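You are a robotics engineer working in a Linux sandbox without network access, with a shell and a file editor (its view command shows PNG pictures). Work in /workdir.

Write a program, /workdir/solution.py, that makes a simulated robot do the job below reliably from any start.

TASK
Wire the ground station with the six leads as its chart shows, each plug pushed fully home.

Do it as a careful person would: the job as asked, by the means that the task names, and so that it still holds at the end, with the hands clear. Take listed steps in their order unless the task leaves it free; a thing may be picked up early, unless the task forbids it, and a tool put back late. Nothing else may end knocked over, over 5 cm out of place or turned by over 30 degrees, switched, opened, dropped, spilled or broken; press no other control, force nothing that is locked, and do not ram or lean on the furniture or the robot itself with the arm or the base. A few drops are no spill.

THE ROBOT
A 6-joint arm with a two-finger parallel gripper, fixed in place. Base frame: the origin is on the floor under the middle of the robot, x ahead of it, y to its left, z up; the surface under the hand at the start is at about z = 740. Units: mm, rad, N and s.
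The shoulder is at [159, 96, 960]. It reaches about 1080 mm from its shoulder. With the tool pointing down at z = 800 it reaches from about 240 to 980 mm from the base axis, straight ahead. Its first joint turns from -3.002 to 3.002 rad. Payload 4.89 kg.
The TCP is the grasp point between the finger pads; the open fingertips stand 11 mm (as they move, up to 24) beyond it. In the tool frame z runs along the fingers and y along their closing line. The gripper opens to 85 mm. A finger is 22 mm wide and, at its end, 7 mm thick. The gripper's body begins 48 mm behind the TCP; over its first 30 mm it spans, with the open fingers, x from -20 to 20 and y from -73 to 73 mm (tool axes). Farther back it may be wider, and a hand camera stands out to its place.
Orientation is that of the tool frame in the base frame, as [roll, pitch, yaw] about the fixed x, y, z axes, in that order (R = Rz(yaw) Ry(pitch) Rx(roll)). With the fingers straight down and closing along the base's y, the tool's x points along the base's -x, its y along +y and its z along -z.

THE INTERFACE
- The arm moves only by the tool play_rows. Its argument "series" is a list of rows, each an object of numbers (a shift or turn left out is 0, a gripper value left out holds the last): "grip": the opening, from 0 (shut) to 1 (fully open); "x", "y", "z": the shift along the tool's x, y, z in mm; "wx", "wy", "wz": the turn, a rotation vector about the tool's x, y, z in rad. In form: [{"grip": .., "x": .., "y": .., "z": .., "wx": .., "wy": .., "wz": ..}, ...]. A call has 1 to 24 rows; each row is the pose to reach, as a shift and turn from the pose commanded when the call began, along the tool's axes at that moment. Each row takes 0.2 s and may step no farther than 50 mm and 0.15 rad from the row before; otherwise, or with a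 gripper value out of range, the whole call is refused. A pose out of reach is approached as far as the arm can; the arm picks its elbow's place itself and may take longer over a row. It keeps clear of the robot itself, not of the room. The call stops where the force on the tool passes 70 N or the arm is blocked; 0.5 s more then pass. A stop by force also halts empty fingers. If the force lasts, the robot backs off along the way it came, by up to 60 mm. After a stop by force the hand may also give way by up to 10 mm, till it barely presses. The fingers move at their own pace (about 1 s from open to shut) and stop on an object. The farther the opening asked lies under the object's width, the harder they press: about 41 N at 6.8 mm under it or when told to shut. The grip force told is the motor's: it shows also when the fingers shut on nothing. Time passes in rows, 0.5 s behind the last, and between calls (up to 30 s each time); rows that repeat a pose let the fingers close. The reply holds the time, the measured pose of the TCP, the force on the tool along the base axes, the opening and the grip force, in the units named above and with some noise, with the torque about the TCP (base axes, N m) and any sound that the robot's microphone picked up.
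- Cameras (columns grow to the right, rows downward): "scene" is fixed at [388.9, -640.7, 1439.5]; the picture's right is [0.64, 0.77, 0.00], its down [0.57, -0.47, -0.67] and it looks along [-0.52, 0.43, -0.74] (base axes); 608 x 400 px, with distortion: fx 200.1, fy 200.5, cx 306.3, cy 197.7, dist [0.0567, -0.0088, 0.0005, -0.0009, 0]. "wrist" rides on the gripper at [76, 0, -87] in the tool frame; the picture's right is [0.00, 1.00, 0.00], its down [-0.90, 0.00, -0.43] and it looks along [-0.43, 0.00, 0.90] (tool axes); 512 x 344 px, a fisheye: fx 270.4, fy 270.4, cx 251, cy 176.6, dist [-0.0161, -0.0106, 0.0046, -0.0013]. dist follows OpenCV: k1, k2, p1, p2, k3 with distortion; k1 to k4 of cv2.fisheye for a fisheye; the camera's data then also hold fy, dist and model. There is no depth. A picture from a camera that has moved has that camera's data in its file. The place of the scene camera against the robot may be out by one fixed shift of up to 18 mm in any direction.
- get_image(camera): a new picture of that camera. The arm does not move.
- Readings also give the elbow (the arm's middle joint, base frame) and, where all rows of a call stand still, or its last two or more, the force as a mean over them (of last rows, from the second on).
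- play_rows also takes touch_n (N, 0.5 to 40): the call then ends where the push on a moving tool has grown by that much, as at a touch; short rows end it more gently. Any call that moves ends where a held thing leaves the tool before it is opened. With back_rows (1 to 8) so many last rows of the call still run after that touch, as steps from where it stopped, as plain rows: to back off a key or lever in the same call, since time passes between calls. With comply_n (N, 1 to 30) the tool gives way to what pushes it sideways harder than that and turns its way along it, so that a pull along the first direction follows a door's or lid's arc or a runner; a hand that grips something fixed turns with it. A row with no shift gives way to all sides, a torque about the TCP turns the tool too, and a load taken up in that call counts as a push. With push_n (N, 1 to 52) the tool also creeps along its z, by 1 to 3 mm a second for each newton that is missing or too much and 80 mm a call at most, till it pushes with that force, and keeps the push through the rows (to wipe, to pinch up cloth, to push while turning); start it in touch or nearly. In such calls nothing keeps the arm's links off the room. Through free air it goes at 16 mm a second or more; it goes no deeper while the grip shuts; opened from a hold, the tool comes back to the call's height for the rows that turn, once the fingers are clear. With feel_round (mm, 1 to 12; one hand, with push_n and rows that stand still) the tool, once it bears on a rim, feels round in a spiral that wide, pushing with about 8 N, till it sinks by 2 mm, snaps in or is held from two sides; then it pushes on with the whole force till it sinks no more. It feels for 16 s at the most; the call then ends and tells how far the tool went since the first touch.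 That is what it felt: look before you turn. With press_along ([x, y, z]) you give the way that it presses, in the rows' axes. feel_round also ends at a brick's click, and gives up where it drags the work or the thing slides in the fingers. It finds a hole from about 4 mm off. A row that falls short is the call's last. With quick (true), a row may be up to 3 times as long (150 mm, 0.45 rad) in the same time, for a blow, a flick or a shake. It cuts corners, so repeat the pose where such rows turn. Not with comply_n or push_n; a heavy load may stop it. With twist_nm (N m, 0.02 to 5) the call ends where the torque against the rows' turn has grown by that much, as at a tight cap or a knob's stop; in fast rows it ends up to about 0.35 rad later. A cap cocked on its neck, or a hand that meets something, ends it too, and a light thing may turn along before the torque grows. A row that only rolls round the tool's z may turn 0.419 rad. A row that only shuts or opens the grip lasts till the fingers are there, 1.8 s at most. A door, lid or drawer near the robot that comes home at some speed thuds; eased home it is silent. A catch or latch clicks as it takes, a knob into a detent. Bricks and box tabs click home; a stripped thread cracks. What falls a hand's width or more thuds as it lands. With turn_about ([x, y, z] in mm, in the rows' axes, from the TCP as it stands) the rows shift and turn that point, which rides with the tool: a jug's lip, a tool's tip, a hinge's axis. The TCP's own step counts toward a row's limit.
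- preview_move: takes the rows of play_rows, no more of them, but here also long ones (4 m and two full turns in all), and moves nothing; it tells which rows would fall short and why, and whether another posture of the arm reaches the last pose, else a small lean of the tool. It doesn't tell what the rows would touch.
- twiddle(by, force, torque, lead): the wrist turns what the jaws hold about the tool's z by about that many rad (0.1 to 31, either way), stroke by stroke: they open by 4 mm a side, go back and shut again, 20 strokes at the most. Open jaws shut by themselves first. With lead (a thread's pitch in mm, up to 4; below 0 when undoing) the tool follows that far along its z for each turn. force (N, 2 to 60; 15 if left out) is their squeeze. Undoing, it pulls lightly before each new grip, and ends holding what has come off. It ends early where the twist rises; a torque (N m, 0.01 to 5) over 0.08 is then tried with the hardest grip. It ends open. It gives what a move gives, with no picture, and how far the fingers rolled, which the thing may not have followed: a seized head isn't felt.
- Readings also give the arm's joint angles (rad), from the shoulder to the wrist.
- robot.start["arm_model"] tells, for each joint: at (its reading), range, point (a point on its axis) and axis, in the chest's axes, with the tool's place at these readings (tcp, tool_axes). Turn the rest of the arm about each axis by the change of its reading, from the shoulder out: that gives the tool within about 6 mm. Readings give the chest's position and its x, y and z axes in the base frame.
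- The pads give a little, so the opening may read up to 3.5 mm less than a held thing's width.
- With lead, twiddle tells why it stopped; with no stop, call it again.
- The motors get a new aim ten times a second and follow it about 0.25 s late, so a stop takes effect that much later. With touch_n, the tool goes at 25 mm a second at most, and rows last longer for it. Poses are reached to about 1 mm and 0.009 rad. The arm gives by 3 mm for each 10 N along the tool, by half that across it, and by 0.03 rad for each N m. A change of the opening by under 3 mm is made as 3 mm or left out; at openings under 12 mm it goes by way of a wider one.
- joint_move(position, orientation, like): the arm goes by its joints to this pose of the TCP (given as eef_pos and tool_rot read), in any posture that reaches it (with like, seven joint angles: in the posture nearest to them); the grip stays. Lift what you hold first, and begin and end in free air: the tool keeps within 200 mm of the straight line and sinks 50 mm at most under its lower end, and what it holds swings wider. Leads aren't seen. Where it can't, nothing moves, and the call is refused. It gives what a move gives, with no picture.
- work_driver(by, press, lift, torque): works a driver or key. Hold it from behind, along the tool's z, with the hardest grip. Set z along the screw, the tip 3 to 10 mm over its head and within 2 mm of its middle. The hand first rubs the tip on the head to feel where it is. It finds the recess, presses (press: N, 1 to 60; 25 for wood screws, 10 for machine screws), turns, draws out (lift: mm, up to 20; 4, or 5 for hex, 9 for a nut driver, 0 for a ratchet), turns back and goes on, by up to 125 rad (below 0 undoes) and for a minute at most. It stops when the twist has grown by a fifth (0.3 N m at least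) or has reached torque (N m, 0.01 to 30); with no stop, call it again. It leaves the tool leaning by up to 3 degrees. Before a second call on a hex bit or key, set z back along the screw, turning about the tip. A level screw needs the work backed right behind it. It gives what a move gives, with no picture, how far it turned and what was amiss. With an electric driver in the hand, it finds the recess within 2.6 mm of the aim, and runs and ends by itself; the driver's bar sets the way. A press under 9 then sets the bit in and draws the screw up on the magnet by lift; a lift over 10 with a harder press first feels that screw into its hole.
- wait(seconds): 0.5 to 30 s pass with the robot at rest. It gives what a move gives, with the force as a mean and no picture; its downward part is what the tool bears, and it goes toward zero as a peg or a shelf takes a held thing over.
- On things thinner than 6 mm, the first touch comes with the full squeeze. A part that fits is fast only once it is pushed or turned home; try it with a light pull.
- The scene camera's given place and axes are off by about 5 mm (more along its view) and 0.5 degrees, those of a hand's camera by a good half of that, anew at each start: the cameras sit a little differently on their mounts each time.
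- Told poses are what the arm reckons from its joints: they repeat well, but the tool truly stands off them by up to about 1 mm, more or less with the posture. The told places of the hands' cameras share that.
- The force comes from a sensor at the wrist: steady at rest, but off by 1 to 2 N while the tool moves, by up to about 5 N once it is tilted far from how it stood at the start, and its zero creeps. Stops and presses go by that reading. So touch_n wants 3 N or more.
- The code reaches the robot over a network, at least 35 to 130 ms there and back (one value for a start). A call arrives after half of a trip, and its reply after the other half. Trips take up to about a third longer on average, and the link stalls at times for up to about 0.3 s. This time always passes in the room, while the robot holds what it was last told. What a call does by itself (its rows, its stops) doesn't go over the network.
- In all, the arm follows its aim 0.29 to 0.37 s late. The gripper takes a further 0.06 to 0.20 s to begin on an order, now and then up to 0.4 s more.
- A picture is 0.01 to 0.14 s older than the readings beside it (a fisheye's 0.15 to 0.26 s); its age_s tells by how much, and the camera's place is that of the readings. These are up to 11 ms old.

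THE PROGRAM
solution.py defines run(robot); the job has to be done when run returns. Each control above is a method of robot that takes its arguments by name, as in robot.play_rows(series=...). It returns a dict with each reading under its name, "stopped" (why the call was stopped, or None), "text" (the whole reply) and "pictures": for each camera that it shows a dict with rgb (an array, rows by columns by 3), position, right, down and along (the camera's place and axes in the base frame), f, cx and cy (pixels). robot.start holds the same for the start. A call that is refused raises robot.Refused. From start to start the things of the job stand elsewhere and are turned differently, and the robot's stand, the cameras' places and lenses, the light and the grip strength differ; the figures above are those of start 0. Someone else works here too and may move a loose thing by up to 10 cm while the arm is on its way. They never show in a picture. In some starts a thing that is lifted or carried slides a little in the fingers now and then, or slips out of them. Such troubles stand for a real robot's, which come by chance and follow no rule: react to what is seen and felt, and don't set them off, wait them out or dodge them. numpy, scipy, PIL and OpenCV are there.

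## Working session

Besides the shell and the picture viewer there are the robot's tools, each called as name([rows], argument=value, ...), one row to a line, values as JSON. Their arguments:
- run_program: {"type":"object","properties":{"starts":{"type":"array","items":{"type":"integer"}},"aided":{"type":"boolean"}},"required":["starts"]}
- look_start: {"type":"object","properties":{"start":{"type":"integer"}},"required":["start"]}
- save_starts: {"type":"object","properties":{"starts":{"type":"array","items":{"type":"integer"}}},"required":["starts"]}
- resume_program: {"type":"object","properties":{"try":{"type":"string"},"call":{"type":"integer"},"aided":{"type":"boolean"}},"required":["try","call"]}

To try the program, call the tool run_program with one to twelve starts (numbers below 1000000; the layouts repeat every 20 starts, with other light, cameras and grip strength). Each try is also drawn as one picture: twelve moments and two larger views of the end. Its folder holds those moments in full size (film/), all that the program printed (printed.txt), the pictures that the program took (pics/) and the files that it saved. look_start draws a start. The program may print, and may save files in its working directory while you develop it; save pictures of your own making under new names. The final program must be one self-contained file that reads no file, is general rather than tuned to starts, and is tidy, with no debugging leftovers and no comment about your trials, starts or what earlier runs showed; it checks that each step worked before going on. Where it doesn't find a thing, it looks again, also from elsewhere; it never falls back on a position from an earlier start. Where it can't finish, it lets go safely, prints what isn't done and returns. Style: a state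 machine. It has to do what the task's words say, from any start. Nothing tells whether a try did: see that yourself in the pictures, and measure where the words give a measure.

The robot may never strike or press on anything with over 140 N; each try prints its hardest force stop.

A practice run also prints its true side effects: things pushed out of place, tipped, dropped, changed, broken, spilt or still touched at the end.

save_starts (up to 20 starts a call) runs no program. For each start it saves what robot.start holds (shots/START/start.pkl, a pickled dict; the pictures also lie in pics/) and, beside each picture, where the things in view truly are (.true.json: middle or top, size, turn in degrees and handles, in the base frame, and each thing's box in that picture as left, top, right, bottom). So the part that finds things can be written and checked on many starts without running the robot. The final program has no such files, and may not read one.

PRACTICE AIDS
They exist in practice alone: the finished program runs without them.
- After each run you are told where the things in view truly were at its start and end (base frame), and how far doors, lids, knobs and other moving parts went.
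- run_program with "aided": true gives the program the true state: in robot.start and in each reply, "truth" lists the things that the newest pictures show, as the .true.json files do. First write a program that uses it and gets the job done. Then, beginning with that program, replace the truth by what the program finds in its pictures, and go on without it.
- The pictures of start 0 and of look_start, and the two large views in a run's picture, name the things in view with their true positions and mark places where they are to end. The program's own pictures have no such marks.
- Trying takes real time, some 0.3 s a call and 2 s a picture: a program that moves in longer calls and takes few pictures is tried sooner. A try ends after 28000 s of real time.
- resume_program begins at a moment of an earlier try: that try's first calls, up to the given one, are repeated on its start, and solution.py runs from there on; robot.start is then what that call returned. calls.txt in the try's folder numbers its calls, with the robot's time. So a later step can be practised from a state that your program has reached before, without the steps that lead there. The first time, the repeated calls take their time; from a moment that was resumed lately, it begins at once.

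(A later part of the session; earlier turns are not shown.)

View /workdir/view/b.png

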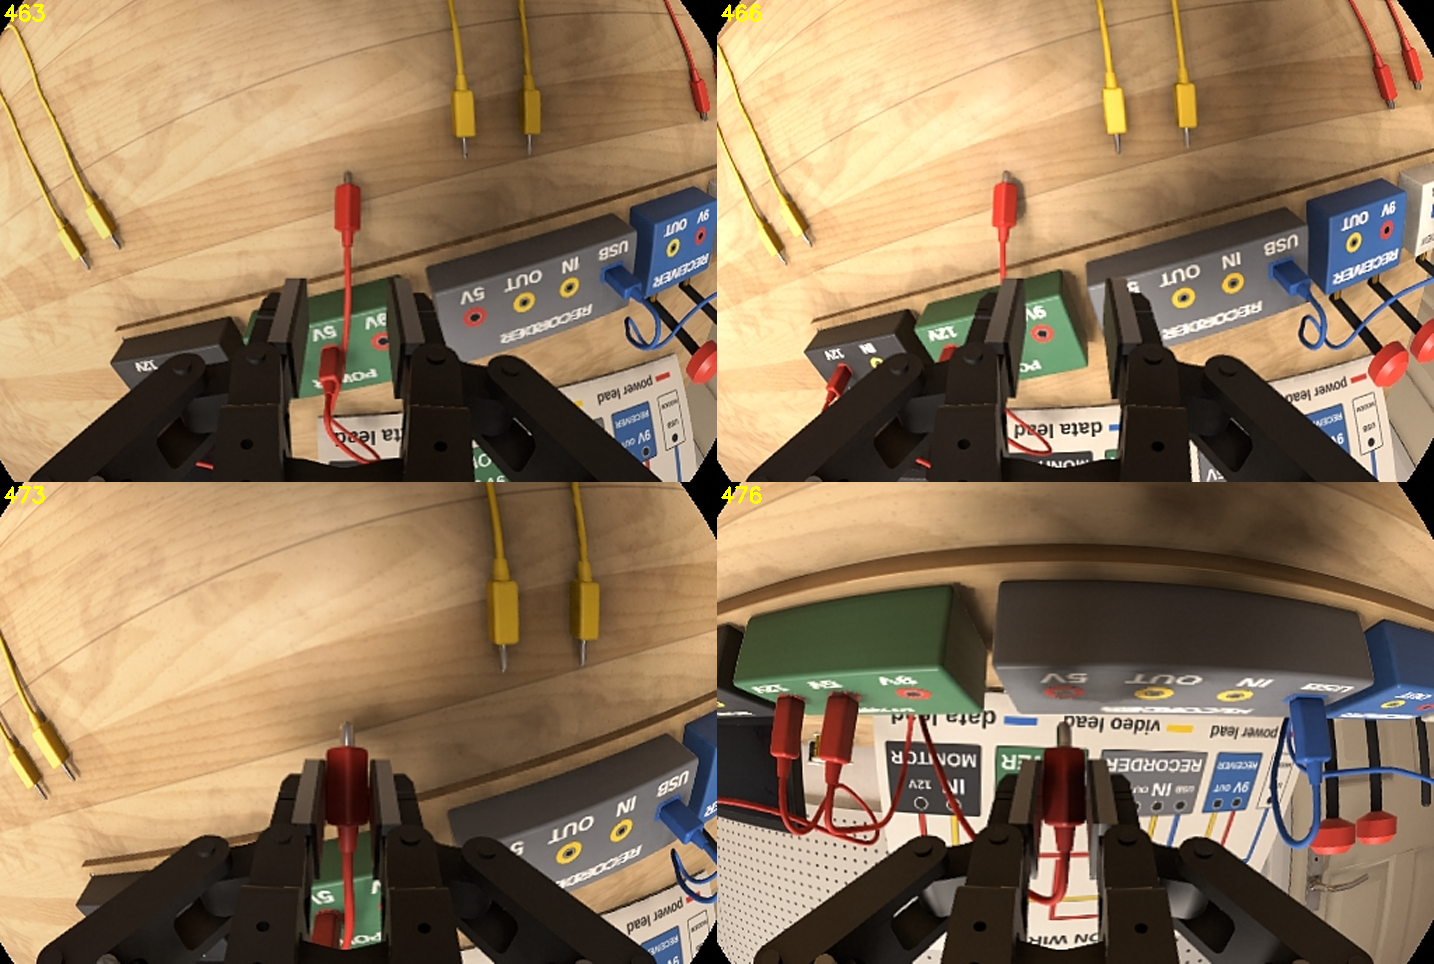

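```bash
cd /workdir && cat src/p4_plan.py
```

```text
# ---------------------------------------------------------------- planning

FIXTURES = [  # boxes (low corner, high corner) that the hand keeps out of
    ((-900, -1500, -100), (900, 900, 0)),                                  # table
    ((-38, -572, 0), (52, 38, 7)),                                         # board
    ((UNIT_FRONT, UNITS[-1][0], 0), (UNIT_BACK, UNITS[0][1], SOCKET_Z)),   # units
    ((40, -128, 0), (78, 10, 120)),                                        # aerials
    ((35, -560, 0), (72, -438, 118)),                                      # screen
    ((80, -540, 0), (400, 10, 100)),                                       # chart
    ((105, -540, 0), (400, 10, 200)),
    ((135, -540, 0), (400, 10, 300)),
    ((330, -1500, 0), (900, 900, 900)),                                    # wall
]
PICK_GAPS, RELEASE_GAP = (16.0, 8.0), 9.0  # how much wider than the plug the fingers open
TRAVEL_Z = 280.0  # above the loops of the leads
HANG_Z = 560.0    # a lead that is held this high hangs free, and any that lay across it has slid off
TRAIL = 40.0      # its free plug comes down this far to the side of the hand
LIFT = 35.0


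@functools.cache
def hand_points(opening):
    """Points of the hand in the tool frame, each with the room that it needs."""
    points = []
    for near, far in itertools.pairwise(np.array(hand_sections(opening))):
        for z, x, inner, outer in np.linspace(near, far, 4, endpoint=False):
            room = 0.5 + min(5, 0.12 * (FINGER_END - z))
            points += [(x * a, y * b, z, room) for a in (-1, 0, 1) for b in (-1, 1)
                       for y in np.linspace(inner, outer, 2 if z > -15 else 4)]
    points += [(0, 0, z, 46) for z in range(-110, -220, -25)]
    points += [(0, 0, -242, 66), (82, 0, -100, 30), (55, 0, -112, 16)]
    points += [(-48, y, z, 14) for y in (-12, 12) for z in (-82, -108)]
    return np.array(points)


def clearance(points, room, boxes):
    low, high = boxes[:, 0, None], boxes[:, 1, None]
    outside = np.maximum(low - points, points - high)
    return (np.linalg.norm(outside.clip(0), axis=-1) + outside.max(-1).clip(None, 0)).min(0) - room


@dataclass
class Grasp:
    """A pose of the tool, the plug as it then sits in the tool frame, and the opening on it and before."""
    pose: tuple
    held: Plug
    width: float
    opening: float
    cost: float
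    slack: float = 1.5

    def explains(self, opening):
        return self.width - 2.5 < opening < self.width + self.slack


@dataclass
class Plan:
    """How a plug is taken and carried: to a socket, with the tool turned by lean, or to a free spot."""
    grasp: Grasp
    cost: float
    lean: float = None
    landing: np.ndarray = None  # where the lead's free plug comes to lie
    others: list = None         # the plugs of the other leads
    spot: Plug = None


def tool_for(held, pos, rot):
    """The tool's pose that puts the held plug at pos, turned by rot."""
    tool = rot @ held.rot.T
    return pos - tool @ held.pos, tool


def over_socket(held, name, lean, height):
    """The tool's pose, pointing toward the heading lean, with the pin at that height over the socket."""
    upright = plug_axes(lean + math.pi, math.pi / 2)
    return tool_for(held, seat_of(name) + UP * (height + PIN[held.kind]), upright)


def approach_of(pose):
    """The way in to a grasp: a pose to look from, one just over the plug, and the grasp."""
    return [shifted(pose, UP * 20 - pose[1][:, 2] * 80), shifted(pose, UP * 12 - pose[1][:, 2] * 10), pose]


def withdrawal(pose):
    """The way out from a seated plug: back along the fingers, then toward the front."""
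    first = shifted(pose, UP * 8 - pose[1][:, 2] * 40)
    return [first, shifted(first, UP * 15 - X * 40)]


def make_grasp(plug, slope, skew=0.0, roll=0.0, gap=PICK_GAPS[0], camera_ahead=True, floor=0.0):
    """Fingers at that slope to the plug, from behind it; the plug turns by skew and roll as they shut."""
    dip = math.asin(np.clip(-plug.axis[2], -1, 1))
    rot = plug_axes(heading_of(plug.axis), dip) @ turn(UP * skew) @ turn(X * roll)
    on_edge = plug.kind == BLUE and abs(plug.rot[:, 1] @ rot[:, 2]) > 0.6
    width, height = (THICKNESS[BLUE], WIDTH[BLUE]) if on_edge else (WIDTH[plug.kind], THICKNESS[plug.kind])
    tool = rot @ turn(Y * (slope - math.pi / 2)) @ np.diag([1.0, -1, -1])
    side = 1 if slope < math.pi / 2 else -1
    back = side * min(2.5 + 2 * FINGER_HALF * math.sin(slope) - BODY / 2, 11)
    corner = tool @ [-side * FINGER_HALF, 0, FINGER_END]  # the fingertips' lowest
    pos = plug.pos - rot[:, 0] * back - rot[:, 2] * max(height / 2, 6) - corner
    lowest = (pos[2] + tool[2, 2] * FINGER_END - abs(tool[2, 0]) * FINGER_HALF
              - abs(tool[2, 1]) * ((width + gap) / 2 + 7))
    pos = pos + rot[:, 2] * max(0, floor + 1 - lowest) / max(rot[2, 2], 0.5)
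    depth = (plug.pos - pos - corner) @ rot[:, 2]
    if not camera_ahead:
        tool = tool @ HALF_TURN
    held = Plug(plug.kind, (plug.pos - pos) @ tool, tool.T @ rot)
    return Grasp((pos, tool), held, width, width + gap, 0.7 * max(0, 4 - depth) + 20 * (depth < -2.5))


class Planner:
    """Chooses grasps and paths that keep the hand and wrist clear of the station."""

    def __init__(self, arm, plugged, views, plugs):
        self.arm, self.kin, self.views, self.plugs = arm, arm.kin, views, plugs
        standing = [socket_at(name) + [(-7, -8, 0), (7, 8, BODY + RELIEF)] for name in plugged]
        self.boxes = np.array(FIXTURES + standing, float)

    def hand_fits(self, poses, opening):
        hand = hand_points(opening)
        return all(clearance(hand[:, :3] @ rot.T + pos, hand[:, 3], self.boxes).min() >= 0
                   for pos, rot in poses)

    def arm_fits(self, poses):
        """Whether the joints can follow the poses, with the wrist clear."""
        q = self.kin.solve(*poses[0])
        for pose in poses:
            q = q if q is None else self.kin.follow(q, *pose)
            if not self.kin.allows(q) or clearance(self.kin.forward(q)[2][3:5], 62, self.boxes).min() < 0:
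                return False
        return True

    def clear_path(self, corners, opening):
        """The poses through the corners if the hand and wrist stay clear on them, else None."""
        path = self.kin.through(corners, 25)
        return path if path and self.hand_fits(path[2::2], opening) and self.arm_fits(path[::2]) else None

    def allows(self, grasp, corners):
        """Whether the plug can be fetched and carried through the corners, as the robot itself judges too."""
        way_in = approach_of(grasp.pose)
        path = self.clear_path([grasp.pose] + corners, grasp.width)
        if path is None or not self.arm_fits(way_in + path[:4]):
            return False
        travel = self.kin.through([self.arm.aim] + self.arm.overhead(way_in[0]))
        return travel is not None and self.arm.reaches(travel[::6] + way_in * 3 + path[::2] + path[-1:])

    def clutter(self, points):
        """How much of these points on the table is covered by leads."""
        return sum(covered(self.views, kind, points) for kind in PAINT)

    def cords_beside(self, middle, heading, half_length, width, opening):
        """How much of the table is covered by leads where the fingertips come down and shut."""
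        side = np.arange(width / 2 + 3, opening / 2 + 9, 1.5)
        return self.clutter(grid(np.r_[middle[:2], CORD / 2], toward(heading), toward(heading + math.pi / 2),
                                 np.arange(-half_length, half_length + 1, 2.0), np.r_[-side, side]))

    def meets_plug(self, grasp, plug):
        """Whether the fingers would meet another plug as they come down or shut."""
        pos, rot = grasp.pose
        points = np.array([(x, side * y, FINGER_END - up)
                           for up in range(0, 21, 5) for x in np.linspace(-FINGER_HALF, FINGER_HALF, 5)
                           for y in np.linspace(grasp.width / 2 + 1, grasp.opening / 2 + 7 + up / 5, 5)
                           for side in (-1, 1)]) @ rot.T + pos
        for other in self.plugs:
            if other.match > 0.55 and 8 < norm(other.pos - plug.pos) and norm(other.pos - pos) < 80:
                half = np.array([BODY, WIDTH[other.kind], THICKNESS[other.kind]]) / 2
                core = (-half[0] - RELIEF, -3, -3), (half[0] + PIN[other.kind], 3, 3)
                boxes = np.array([(-half, half), core])
                if clearance((points - other.pos) @ other.rot, 0.5, boxes).min() < 0:
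                    return True
        return False

    def grasps(self, plug, slopes, sides, chance):
        """The grasps with room for the hand, about the best first. Chance varies them from try to try."""
        @functools.cache
        def clutter(skew, from_front, gap):
            heading = heading_of(plug.axis) + skew
            middle = plug.pos + toward(heading) * (7 if from_front else -7)
            return self.cords_beside(middle, heading, 8, WIDTH[plug.kind], WIDTH[plug.kind] + gap)

        underneath = plug.pos[2] - THICKNESS[plug.kind] / 2 + 1 if plug.stacked else 0
        options = [(abs(slope - slopes[0]) * 4 + abs(skew) * 5 + abs(roll) * 7 + (PICK_GAPS[0] - gap) / 5
                    + 12 * clutter(skew, slope > math.pi / 2, gap) + chance(), slope, skew, roll, gap, ahead)
                   for slope in slopes for skew in (0, 0.07, -0.07, 0.15, -0.15, 0.3, -0.3)
                   for roll in (0, 0.15, -0.15, 0.35, -0.35) for gap in PICK_GAPS for ahead in sides]
        for cost, slope, skew, roll, gap, ahead in sorted(options):
            over_cords = clutter(skew, slope > math.pi / 2, gap) > 0.04
            for floor in (CORD - 0.7, 7, SOCKET_Z) if over_cords else (0, CORD, 7, SOCKET_Z):
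                grasp = make_grasp(plug, slope, skew, roll, gap, ahead, max(floor, underneath))
                if grasp.cost < 20 and self.hand_fits(approach_of(grasp.pose)[::-1], grasp.opening):
                    if not self.meets_plug(grasp, plug) and self.arm_fits(approach_of(grasp.pose)):
                        grasp.cost += cost
                        yield grasp
                    break

    def cord_grasps(self, plug, chance):
        """The grasps on the cord behind a plug, with the fingers straight down."""
        *_, (paths, _) = follow_cord(self.views, plug, 130)
        for i in range(2, len(paths[0]) - 2):
            heading = heading_of(paths[0, i - 2] - paths[0, i + 2])
            points = [paths[0, i] + toward(heading + math.pi / 2) * shift for shift in (0, 2, -2, 4, -4)]
            costs = [5 + i / 5 + k / 5 + 30 * self.cords_beside(point, heading, 11, CORD + 3, CORD + 9)
                     for k, point in enumerate(points)]
            cost, point = min(costs), points[np.argmin(costs)]
            pos = np.r_[point[:2], max(point[2] - 9, 0.7) + FINGER_END]
            for tool in (tool_frame(heading, 0), tool_frame(heading + math.pi, 0)):
                held = Plug(plug.kind, (plug.pos - pos) @ tool, tool.T @ plug_axes(heading_of(plug.axis)))
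                grasp = Grasp((pos, tool), held, CORD, CORD + 10, cost + chance(), slack=4)
                way_in = approach_of(grasp.pose)
                if (self.hand_fits(way_in, grasp.opening) and not self.meets_plug(grasp, plug)
                        and self.arm_fits(way_in)):
                    yield grasp

    def leans(self, grasp, name):
        """The headings, best first, from which the hand can push the plug into the socket and get away."""
        if grasp.held.kind != BLUE:
            leans = (0, 0.2, -0.2, 0.4, -0.4, 0.7, -0.7)
        elif grasp.width == WIDTH[BLUE]:
            leans = (0,)
        else:
            leans = np.array([-1, 1]) * way_along(name) * math.pi / 2
        for lean in leans:
            down = [over_socket(grasp.held, name, lean, height) for height in (12, -PIN[grasp.held.kind])]
            down += withdrawal(down[-1])
            if self.hand_fits(down, grasp.width + RELEASE_GAP) and self.arm_fits(down):
                yield lean

    def way_to_socket(self, held, name, lean):
        """The last corners of every carry: in from the front, which pushes the loops of other leads back."""
        hover = over_socket(held, name, lean, 12)
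        return [shifted(hover, UP * 14 - X * 55), hover]

    def landing(self, name, others):
        """Where the free plug of a hanging lead should come down, clear of those plugs, and the cost."""
        lines = np.array([other.along(d) for other in others for d in range(20, -180, -20)] + [UP * 999])

        def cost(place):
            crowding = np.exp(-(np.linalg.norm(lines - place, axis=1) / 45) ** 2).sum()
            return crowding + ((place[1] - middle) / 70) ** 2 + max(0, place[1] + 80) / 10
        middle = SOCKETS[name][0] - TRAIL * way_along(name)
        best = min((np.array([-135, middle + shift, 6]) for shift in range(-100, 101, 10)), key=cost)
        return best, cost(best)

    def hangs(self, start, name, landing):
        """Ways to lift a whole lead till it hangs, and to let it down with its free plug at the landing."""
        way = way_along(name)
        y = landing[1] + TRAIL * way
        for x, tilt, z in ((-180, 0.6, HANG_Z), (-165, 0.35, HANG_Z), (-135, 0.2, HANG_Z - 50)):
            top = np.array([np.clip(start[0][0], -190, x + 15), min(start[0][1], -40), z])
            rot = tool_frame(self.kin.bearing(np.array([x, y, 0])), tilt)
            yield [self.kin.raised(start, top), (np.array([x, y, z]), rot @ turn(UP * 1.6 * way)),
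                   (np.array([x + 15, y, 210]), rot @ turn(UP * 1.2 * way))]

    def swings(self, start, name, lean):
        """Ways to turn the free plug of a lead upright, within the reach of its cord."""
        y = (start[0][1] + SOCKETS[name][0]) / 2
        for x, tilt in ((-125, 0.5), (-100, 0.25)):
            yield [(np.array([x, y, 115]), tool_frame(lean * 0.7, tilt))]

    def ways(self, held, start, name, lean, landing):
        """The ways to carry a plug from start to its socket; without a landing, its other end is in."""
        for way in self.swings(start, name, lean) if landing is None else self.hangs(start, name, landing):
            yield way + self.way_to_socket(held, name, lean)

    def direct(self, plug, name, anchored, chance):
        """The plan to take a plug to its socket at one go, or None. anchored: its other end is in."""
        others = [other for other in self.plugs if other is not plug]
        alike = [other for other in others if other.kind == plug.kind]
        partner = None if anchored else cord_of(self.views, plug, alike)[0]
        others = [other for other in others if other is not partner]
        landing, crowding = (None, 0) if anchored else self.landing(name, others)
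        slopes, tried = np.radians([54, 49, 58, 44, 38, 32]), 0
        for grasp in itertools.islice(self.grasps(plug, slopes, (True,), chance), 60):
            lifted = shifted(grasp.pose, UP * LIFT)
            for lean in itertools.islice(self.leans(grasp, name), 2):
                for way in self.ways(grasp.held, lifted, name, lean, landing):
                    if self.allows(grasp, [lifted] + way):
                        return Plan(grasp, grasp.cost + 0.3 * lean ** 2 + crowding, lean, landing, others)
                    tried += 1
            if tried > 40:
                break
        return None

    def spots(self, plug, anchor):
        """Free places on the table, best first, from which a plug can be taken to a socket."""
        spots, headings = [], np.arange(-8, 8) * math.pi / 8
        for x, dy, heading in itertools.product((-110, -145, -180), range(-120, 121, 30), headings):
            y = np.clip((plug.pos if anchor is None else anchor)[1] + dy, -640, -30)
            spot = Plug(plug.kind, np.array([x, y, THICKNESS[plug.kind] / 2]), plug_axes(heading))
            cost = norm(spot.pos - plug.pos) / 80 + abs(wrap(heading - heading_of(plug.axis)))
            if anchor is not None:
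                away = (spot.pos - anchor) * (1, 1, 0)
                cost += abs(norm(away) - 190) / 25 + 2.5 * abs(wrap(heading - heading_of(away)))
            if norm(spot.pos - plug.pos) > 30 or spot.axis @ plug.axis < 0.8:
                spots.append((cost, spot))

        def crowding(spot):
            along, across = np.arange(-40, 30, 3.0), np.arange(-24, 25, 3.0)
            return 15 * self.clutter(grid(spot.pos * (1, 1, 0.4), spot.axis, spot.rot[:, 1], along, across))
        spots = sorted(spots, key=lambda s: s[0])[:60]
        return [spot for _, spot in sorted(spots, key=lambda s: s[0] + crowding(s[1]))]

    def way_to_spot(self, held, start, spot):
        """Corners from start over to where the held plug lies just above the spot."""
        pos, rot = tool_for(held, spot.pos, spot.rot)
        lowest = pos[2] + rot[2, 2] * FINGER_END - abs(rot[2, 0]) * FINGER_HALF
        end = (pos + UP * max(1.5, 2 - lowest), rot)
        return [shifted(start, UP * LIFT), shifted(end, UP * max(LIFT, start[0][2] - end[0][2])), end]

    def restage(self, plug, anchor, chance, failures):
        """The plan to lay a plug where it is easier to take, or None. After failures, its cord is taken."""
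        slopes = np.radians([80, 65, 52, 100, 115, 130, 40])
        grasps = list(itertools.islice(self.grasps(plug, slopes, (True, False), chance), 8))
        for grasp in grasps:
            grasp.cost += 2 * failures + 20 * max(0, 0.65 - plug.match)
        grasps += sorted(self.cord_grasps(plug, chance), key=lambda grasp: grasp.cost)[:4]
        grasps.sort(key=lambda grasp: grasp.cost)
        for spot in self.spots(plug, anchor)[:25 * bool(grasps)]:
            again = make_grasp(spot, 0.9)
            lifted = shifted(again.pose, UP * LIFT)
            if self.hand_fits(approach_of(again.pose), 30) and self.allows(again, [lifted]):
                for grasp in grasps:
                    if self.allows(grasp, self.way_to_spot(grasp.held, grasp.pose, spot)):
                        return Plan(grasp, grasp.cost + 8, spot=spot)
        return None
```

```bash
cd /workdir && cat > solution.py <<'E'
import numpy as np
def show(tag,r):
    print(tag,r['eef_pos'],np.round(r['tool_rot'],3),'F',r.get('mean force') or r['contact_force'],'T',r['wrist_torque'],'w',r['gripper_width'],r.get('heard'))
def run(robot):
    show('start',robot.start)
E
```

```text
(no output)
```

resume_program(try="049_start500", call=427)

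```text
start 500: the program ran to its end; ended at 616 s after 0 calls; force stops 0; side effects: gs power1 a is still touched; picture: runs/054_start500/film.png
truly, at the start (base frame, mm): power lead middle [472.0, -188.0, 743.0]; power plug middle [583.0, -222.0, 746.0], turned 62.0 degrees; power plug middle [562.0, -261.0, 746.0], turned 62.0 degrees; power lead middle [273.0, -443.0, 743.0]; power plug middle [382.0, -473.0, 746.0], turned 70.0 degrees; power plug middle [367.0, -515.0, 746.0], turned 70.0 degrees; power lead middle [175.0, -444.0, 743.0]; power plug middle [284.0, -483.0, 746.0], turned 59.0 degrees; power plug middle [262.0, -521.0, 746.0], turned 59.0 degrees; video lead middle [349.0, -299.0, 743.0]; video plug middle [433.0, -381.0, 746.0], turned 35.0 degrees; video plug middle [397.0, -407.0, 746.0], turned 35.0 degrees; video lead middle [101.0, -528.0, 743.0]; video plug middle [207.0, -581.0, 746.0], turned 53.0 degrees; video plug middle [180.0, -616.0, 746.0], turned 53.0 degrees; data lead middle [424.0, -258.0, 742.0]
truly, at the end (base frame, mm): power plug middle [562.0, -261.0, 746.0], turned 62.0 degrees; power lead middle [422.0, -598.0, 803.0]; power plug middle [363.0, -486.0, 790.0], turned -125.0 degrees; power plug middle [395.0, -570.0, 798.0], turned -135.0 degrees; power lead middle [385.0, -659.0, 839.0]; power plug middle [372.0, -594.0, 797.0], turned -44.0 degrees; power plug middle [292.0, -675.0, 797.0], turned -135.0 degrees; video lead middle [349.0, -299.0, 743.0]; video plug middle [433.0, -381.0, 746.0], turned 35.0 degrees; video plug middle [397.0, -407.0, 746.0], turned 35.0 degrees; video lead middle [101.0, -528.0, 743.0]; video plug middle [207.0, -581.0, 746.0], turned 53.0 degrees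; video plug middle [180.0, -616.0, 746.0], turned 53.0 degrees; data lead middle [607.0, -411.0, 814.0]; data plug middle [535.0, -429.0, 797.0], turned 46.0 degrees; wiring chart middle [665.0, -653.0, 873.0], turned -147.0 degrees
start [362.8, -485.3, 812.8] [3.138 0.006 2.049] F [-0.9, 0.0, -1.3] T [0.03, -0.15, -0.03] w 16.8 None
```

resume_program(try="049_start500", call=430)

```text
start 500: the program ran to its end; ended at 621 s after 0 calls; force stops 0; side effects: gs power1 a is still touched; picture: runs/055_start500/film.png
truly, at the start (base frame, mm): power lead middle [472.0, -188.0, 743.0]; power plug middle [583.0, -222.0, 746.0], turned 62.0 degrees; power plug middle [562.0, -261.0, 746.0], turned 62.0 degrees; power lead middle [273.0, -443.0, 743.0]; power plug middle [382.0, -473.0, 746.0], turned 70.0 degrees; power plug middle [367.0, -515.0, 746.0], turned 70.0 degrees; power lead middle [175.0, -444.0, 743.0]; power plug middle [284.0, -483.0, 746.0], turned 59.0 degrees; power plug middle [262.0, -521.0, 746.0], turned 59.0 degrees; video lead middle [349.0, -299.0, 743.0]; video plug middle [433.0, -381.0, 746.0], turned 35.0 degrees; video plug middle [397.0, -407.0, 746.0], turned 35.0 degrees; video lead middle [101.0, -528.0, 743.0]; video plug middle [207.0, -581.0, 746.0], turned 53.0 degrees; video plug middle [180.0, -616.0, 746.0], turned 53.0 degrees; data lead middle [424.0, -258.0, 742.0]
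truly, at the end (base frame, mm): power lead middle [472.0, -188.0, 743.0]; power plug middle [583.0, -222.0, 746.0], turned 62.0 degrees; power plug middle [562.0, -261.0, 746.0], turned 62.0 degrees; power lead middle [444.0, -590.0, 822.0]; power plug middle [462.0, -503.0, 818.0], turned -94.0 degrees; power plug middle [395.0, -570.0, 798.0], turned -135.0 degrees; power lead middle [385.0, -659.0, 839.0]; power plug middle [372.0, -594.0, 797.0], turned -44.0 degrees; power plug middle [292.0, -675.0, 797.0], turned -135.0 degrees; video lead middle [349.0, -299.0, 743.0]; video plug middle [433.0, -381.0, 746.0], turned 35.0 degrees; video plug middle [397.0, -407.0, 746.0], turned 35.0 degrees; video lead middle [101.0, -528.0, 743.0]; video plug middle [207.0, -581.0, 746.0], turned 53.0 degrees; video plug middle [180.0, -616.0, 746.0], turned 53.0 degrees; data lead middle [607.0, -411.0, 814.0]
start [448.6, -489.2, 830.4] [-3.138  0.939  2.356] F [-3.34, -5.22, -2.63] T [0.21, -0.52, 0.6] w 16.8 None
```

```bash
cd /workdir && cp old/final_5.py solution.py; grep -h -B3 -A6 "pop" runs/*/log.txt | grep -E "pop|seats|RETAKE|PULLED" | cut -c1-150 | tail -60
```

```text
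1221   seats 0.8 1.0 -0.0 -0.0 0.4 0.5 0.6 0.8 -0.6 pops 0
1246   seats 1.7 0.4 0.8 0.2 0.0 0.7 0.4 1.3 -0.2 pops 0
49   seats pops 0
136   seats 0.8 pops 0
214   seats 1.2 0.5 pops 0
291   seats 1.0 0.3 -0.7 pops 0
360   seats 1.3 -0.0 1.3 -1.3 pops 0
450   seats 0.8 0.1 -0.2 1.3 -0.9 pops 0
518   seats 0.7 0.1 -0.3 -0.2 1.5 -0.7 pops 0
621   seats 0.5 0.1 -0.8 -0.2 -0.1 1.7 -0.6 pops 0
721   seats 0.9 0.3 0.9 -0.6 -0.1 -0.5 1.4 -1.2 pops 0
802   seats 1.3 0.5 0.6 -0.6 0.7 0.4 -0.2 1.5 -1.0 pops 0
869   seats 0.8 -0.8 -0.1 3.8 -0.6 0.8 0.0 -0.3 1.3 -0.8 pops 0
918   seats 0.9 -0.8 0.2 1.3 -0.7 0.9 0.2 -0.5 1.0 -0.1 pops 0
963   seats 0.9 -0.6 0.2 7.3 -0.3 1.2 0.2 -0.2 0.9 -0.1 pops 0
963 RETAKE RECORDER USB
980      heard pop [ -22. -172.   93.]
1056   seats 1.0 -0.9 -0.0 4.2 -0.5 1.2 0.4 -0.2 1.2 -0.9 pops 0
1107   seats 1.7 -0.6 -0.1 2.8 -0.6 0.2 -0.6 -0.8 0.0 -0.4 pops 0
1153   seats 1.3 -0.1 0.5 3.2 0.1 1.0 0.4 0.1 1.4 0.2 pops 0
1203   seats 0.2 -1.0 -0.7 4.0 -0.2 0.9 -0.3 -0.4 -0.1 -0.2 pops 0
1252   seats 0.7 -0.7 -0.2 4.6 -0.3 1.3 0.3 0.0 1.3 -0.2 pops 0
1306   seats 1.4 -0.6 -0.5 5.8 -0.5 1.1 0.3 -0.4 0.6 -0.2 pops 0
1306 RETAKE RECORDER USB
1322      heard pop [ -23. -172.   92.]
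1396   seats 0.8 -1.0 -0.1 4.0 -0.6 1.0 0.2 -0.4 1.4 -1.0 pops 0
1448   seats 1.1 -0.9 -0.6 4.8 -0.8 1.0 0.1 -0.4 1.8 -0.5 pops 0
1498   seats 1.0 -0.7 -0.2 1.6 -0.4 1.1 0.4 -0.3 0.9 -0.0 pops 0
1548   seats 1.3 -0.2 -0.3 4.0 0.0 0.7 -0.6 -0.8 0.6 -0.7 pops 0
1592   seats 1.6 -1.1 -0.1 4.7 -0.6 0.8 -0.5 -0.3 -0.2 -0.7 pops 0
1638   seats 1.4 -0.5 0.3 2.9 -0.4 1.1 0.3 0.0 1.3 -0.3 pops 0
628   seats 1.7 -0.1 0.3 -0.2 0.6 1.5 -1.1 pops 0
673      heard pop [ -21. -110.   90.]
689      heard pop [ -17. -110.   91.]
556   seats 0.6 -0.6 0.0 -0.3 -0.2 / 0
556 RETAKE POWER 5V
572      heard pop [ -21. -369.   91.]
1020   seats 2.1 1.3 1.2 0.6 0.8 1.5 0.7 2.1 -0.3 / 0
1020 RETAKE POWER 9V
1037      heard pop [ -19. -337.   91.]
1250   seats 1.2 0.4 1.8 0.2 0.5 1.1 0.4 1.5 0.4 / 0
1250 RETAKE POWER 9V
1266      heard pop [ -19. -337.   92.]
1482   seats 1.8 1.0 2.0 0.4 1.2 1.2 0.9 1.9 0.5 / 0
1482 RETAKE POWER 9V
1498      heard pop [ -19. -336.   91.]
972      heard pop [ -21. -106.   89.]
547   seats 3.0 / 0
547 RETAKE MODEM USB
577      heard pop [ 1. 20. 92.]
495      heard pop [ -22. -371.   83.]
522      heard pop [ -22. -371.   82.]
557   seats 1.7 0.4 1.7 -0.4 / 0
486      heard pop [ -21. -371.   83.]
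998      heard pop [ -20. -337.   86.]
1779   seats 1.2 0.6 -0.5 -1.2 -0.8 0.9 -0.3 -0.9 0.3 / 0
1779 RETAKE POWER 9V
1800      heard pop [ -20. -337.   91.]
1835      heard pop [ -20. -337.   83.]
1874      heard pop [ -20. -337.   83.]
```

```bash
cd /workdir && md5sum solution.py old/final_5.py
```

```text
e12949f00019eb858d3f85b018dcdf86  solution.py
e12949f00019eb858d3f85b018dcdf86  old/final_5.py
```

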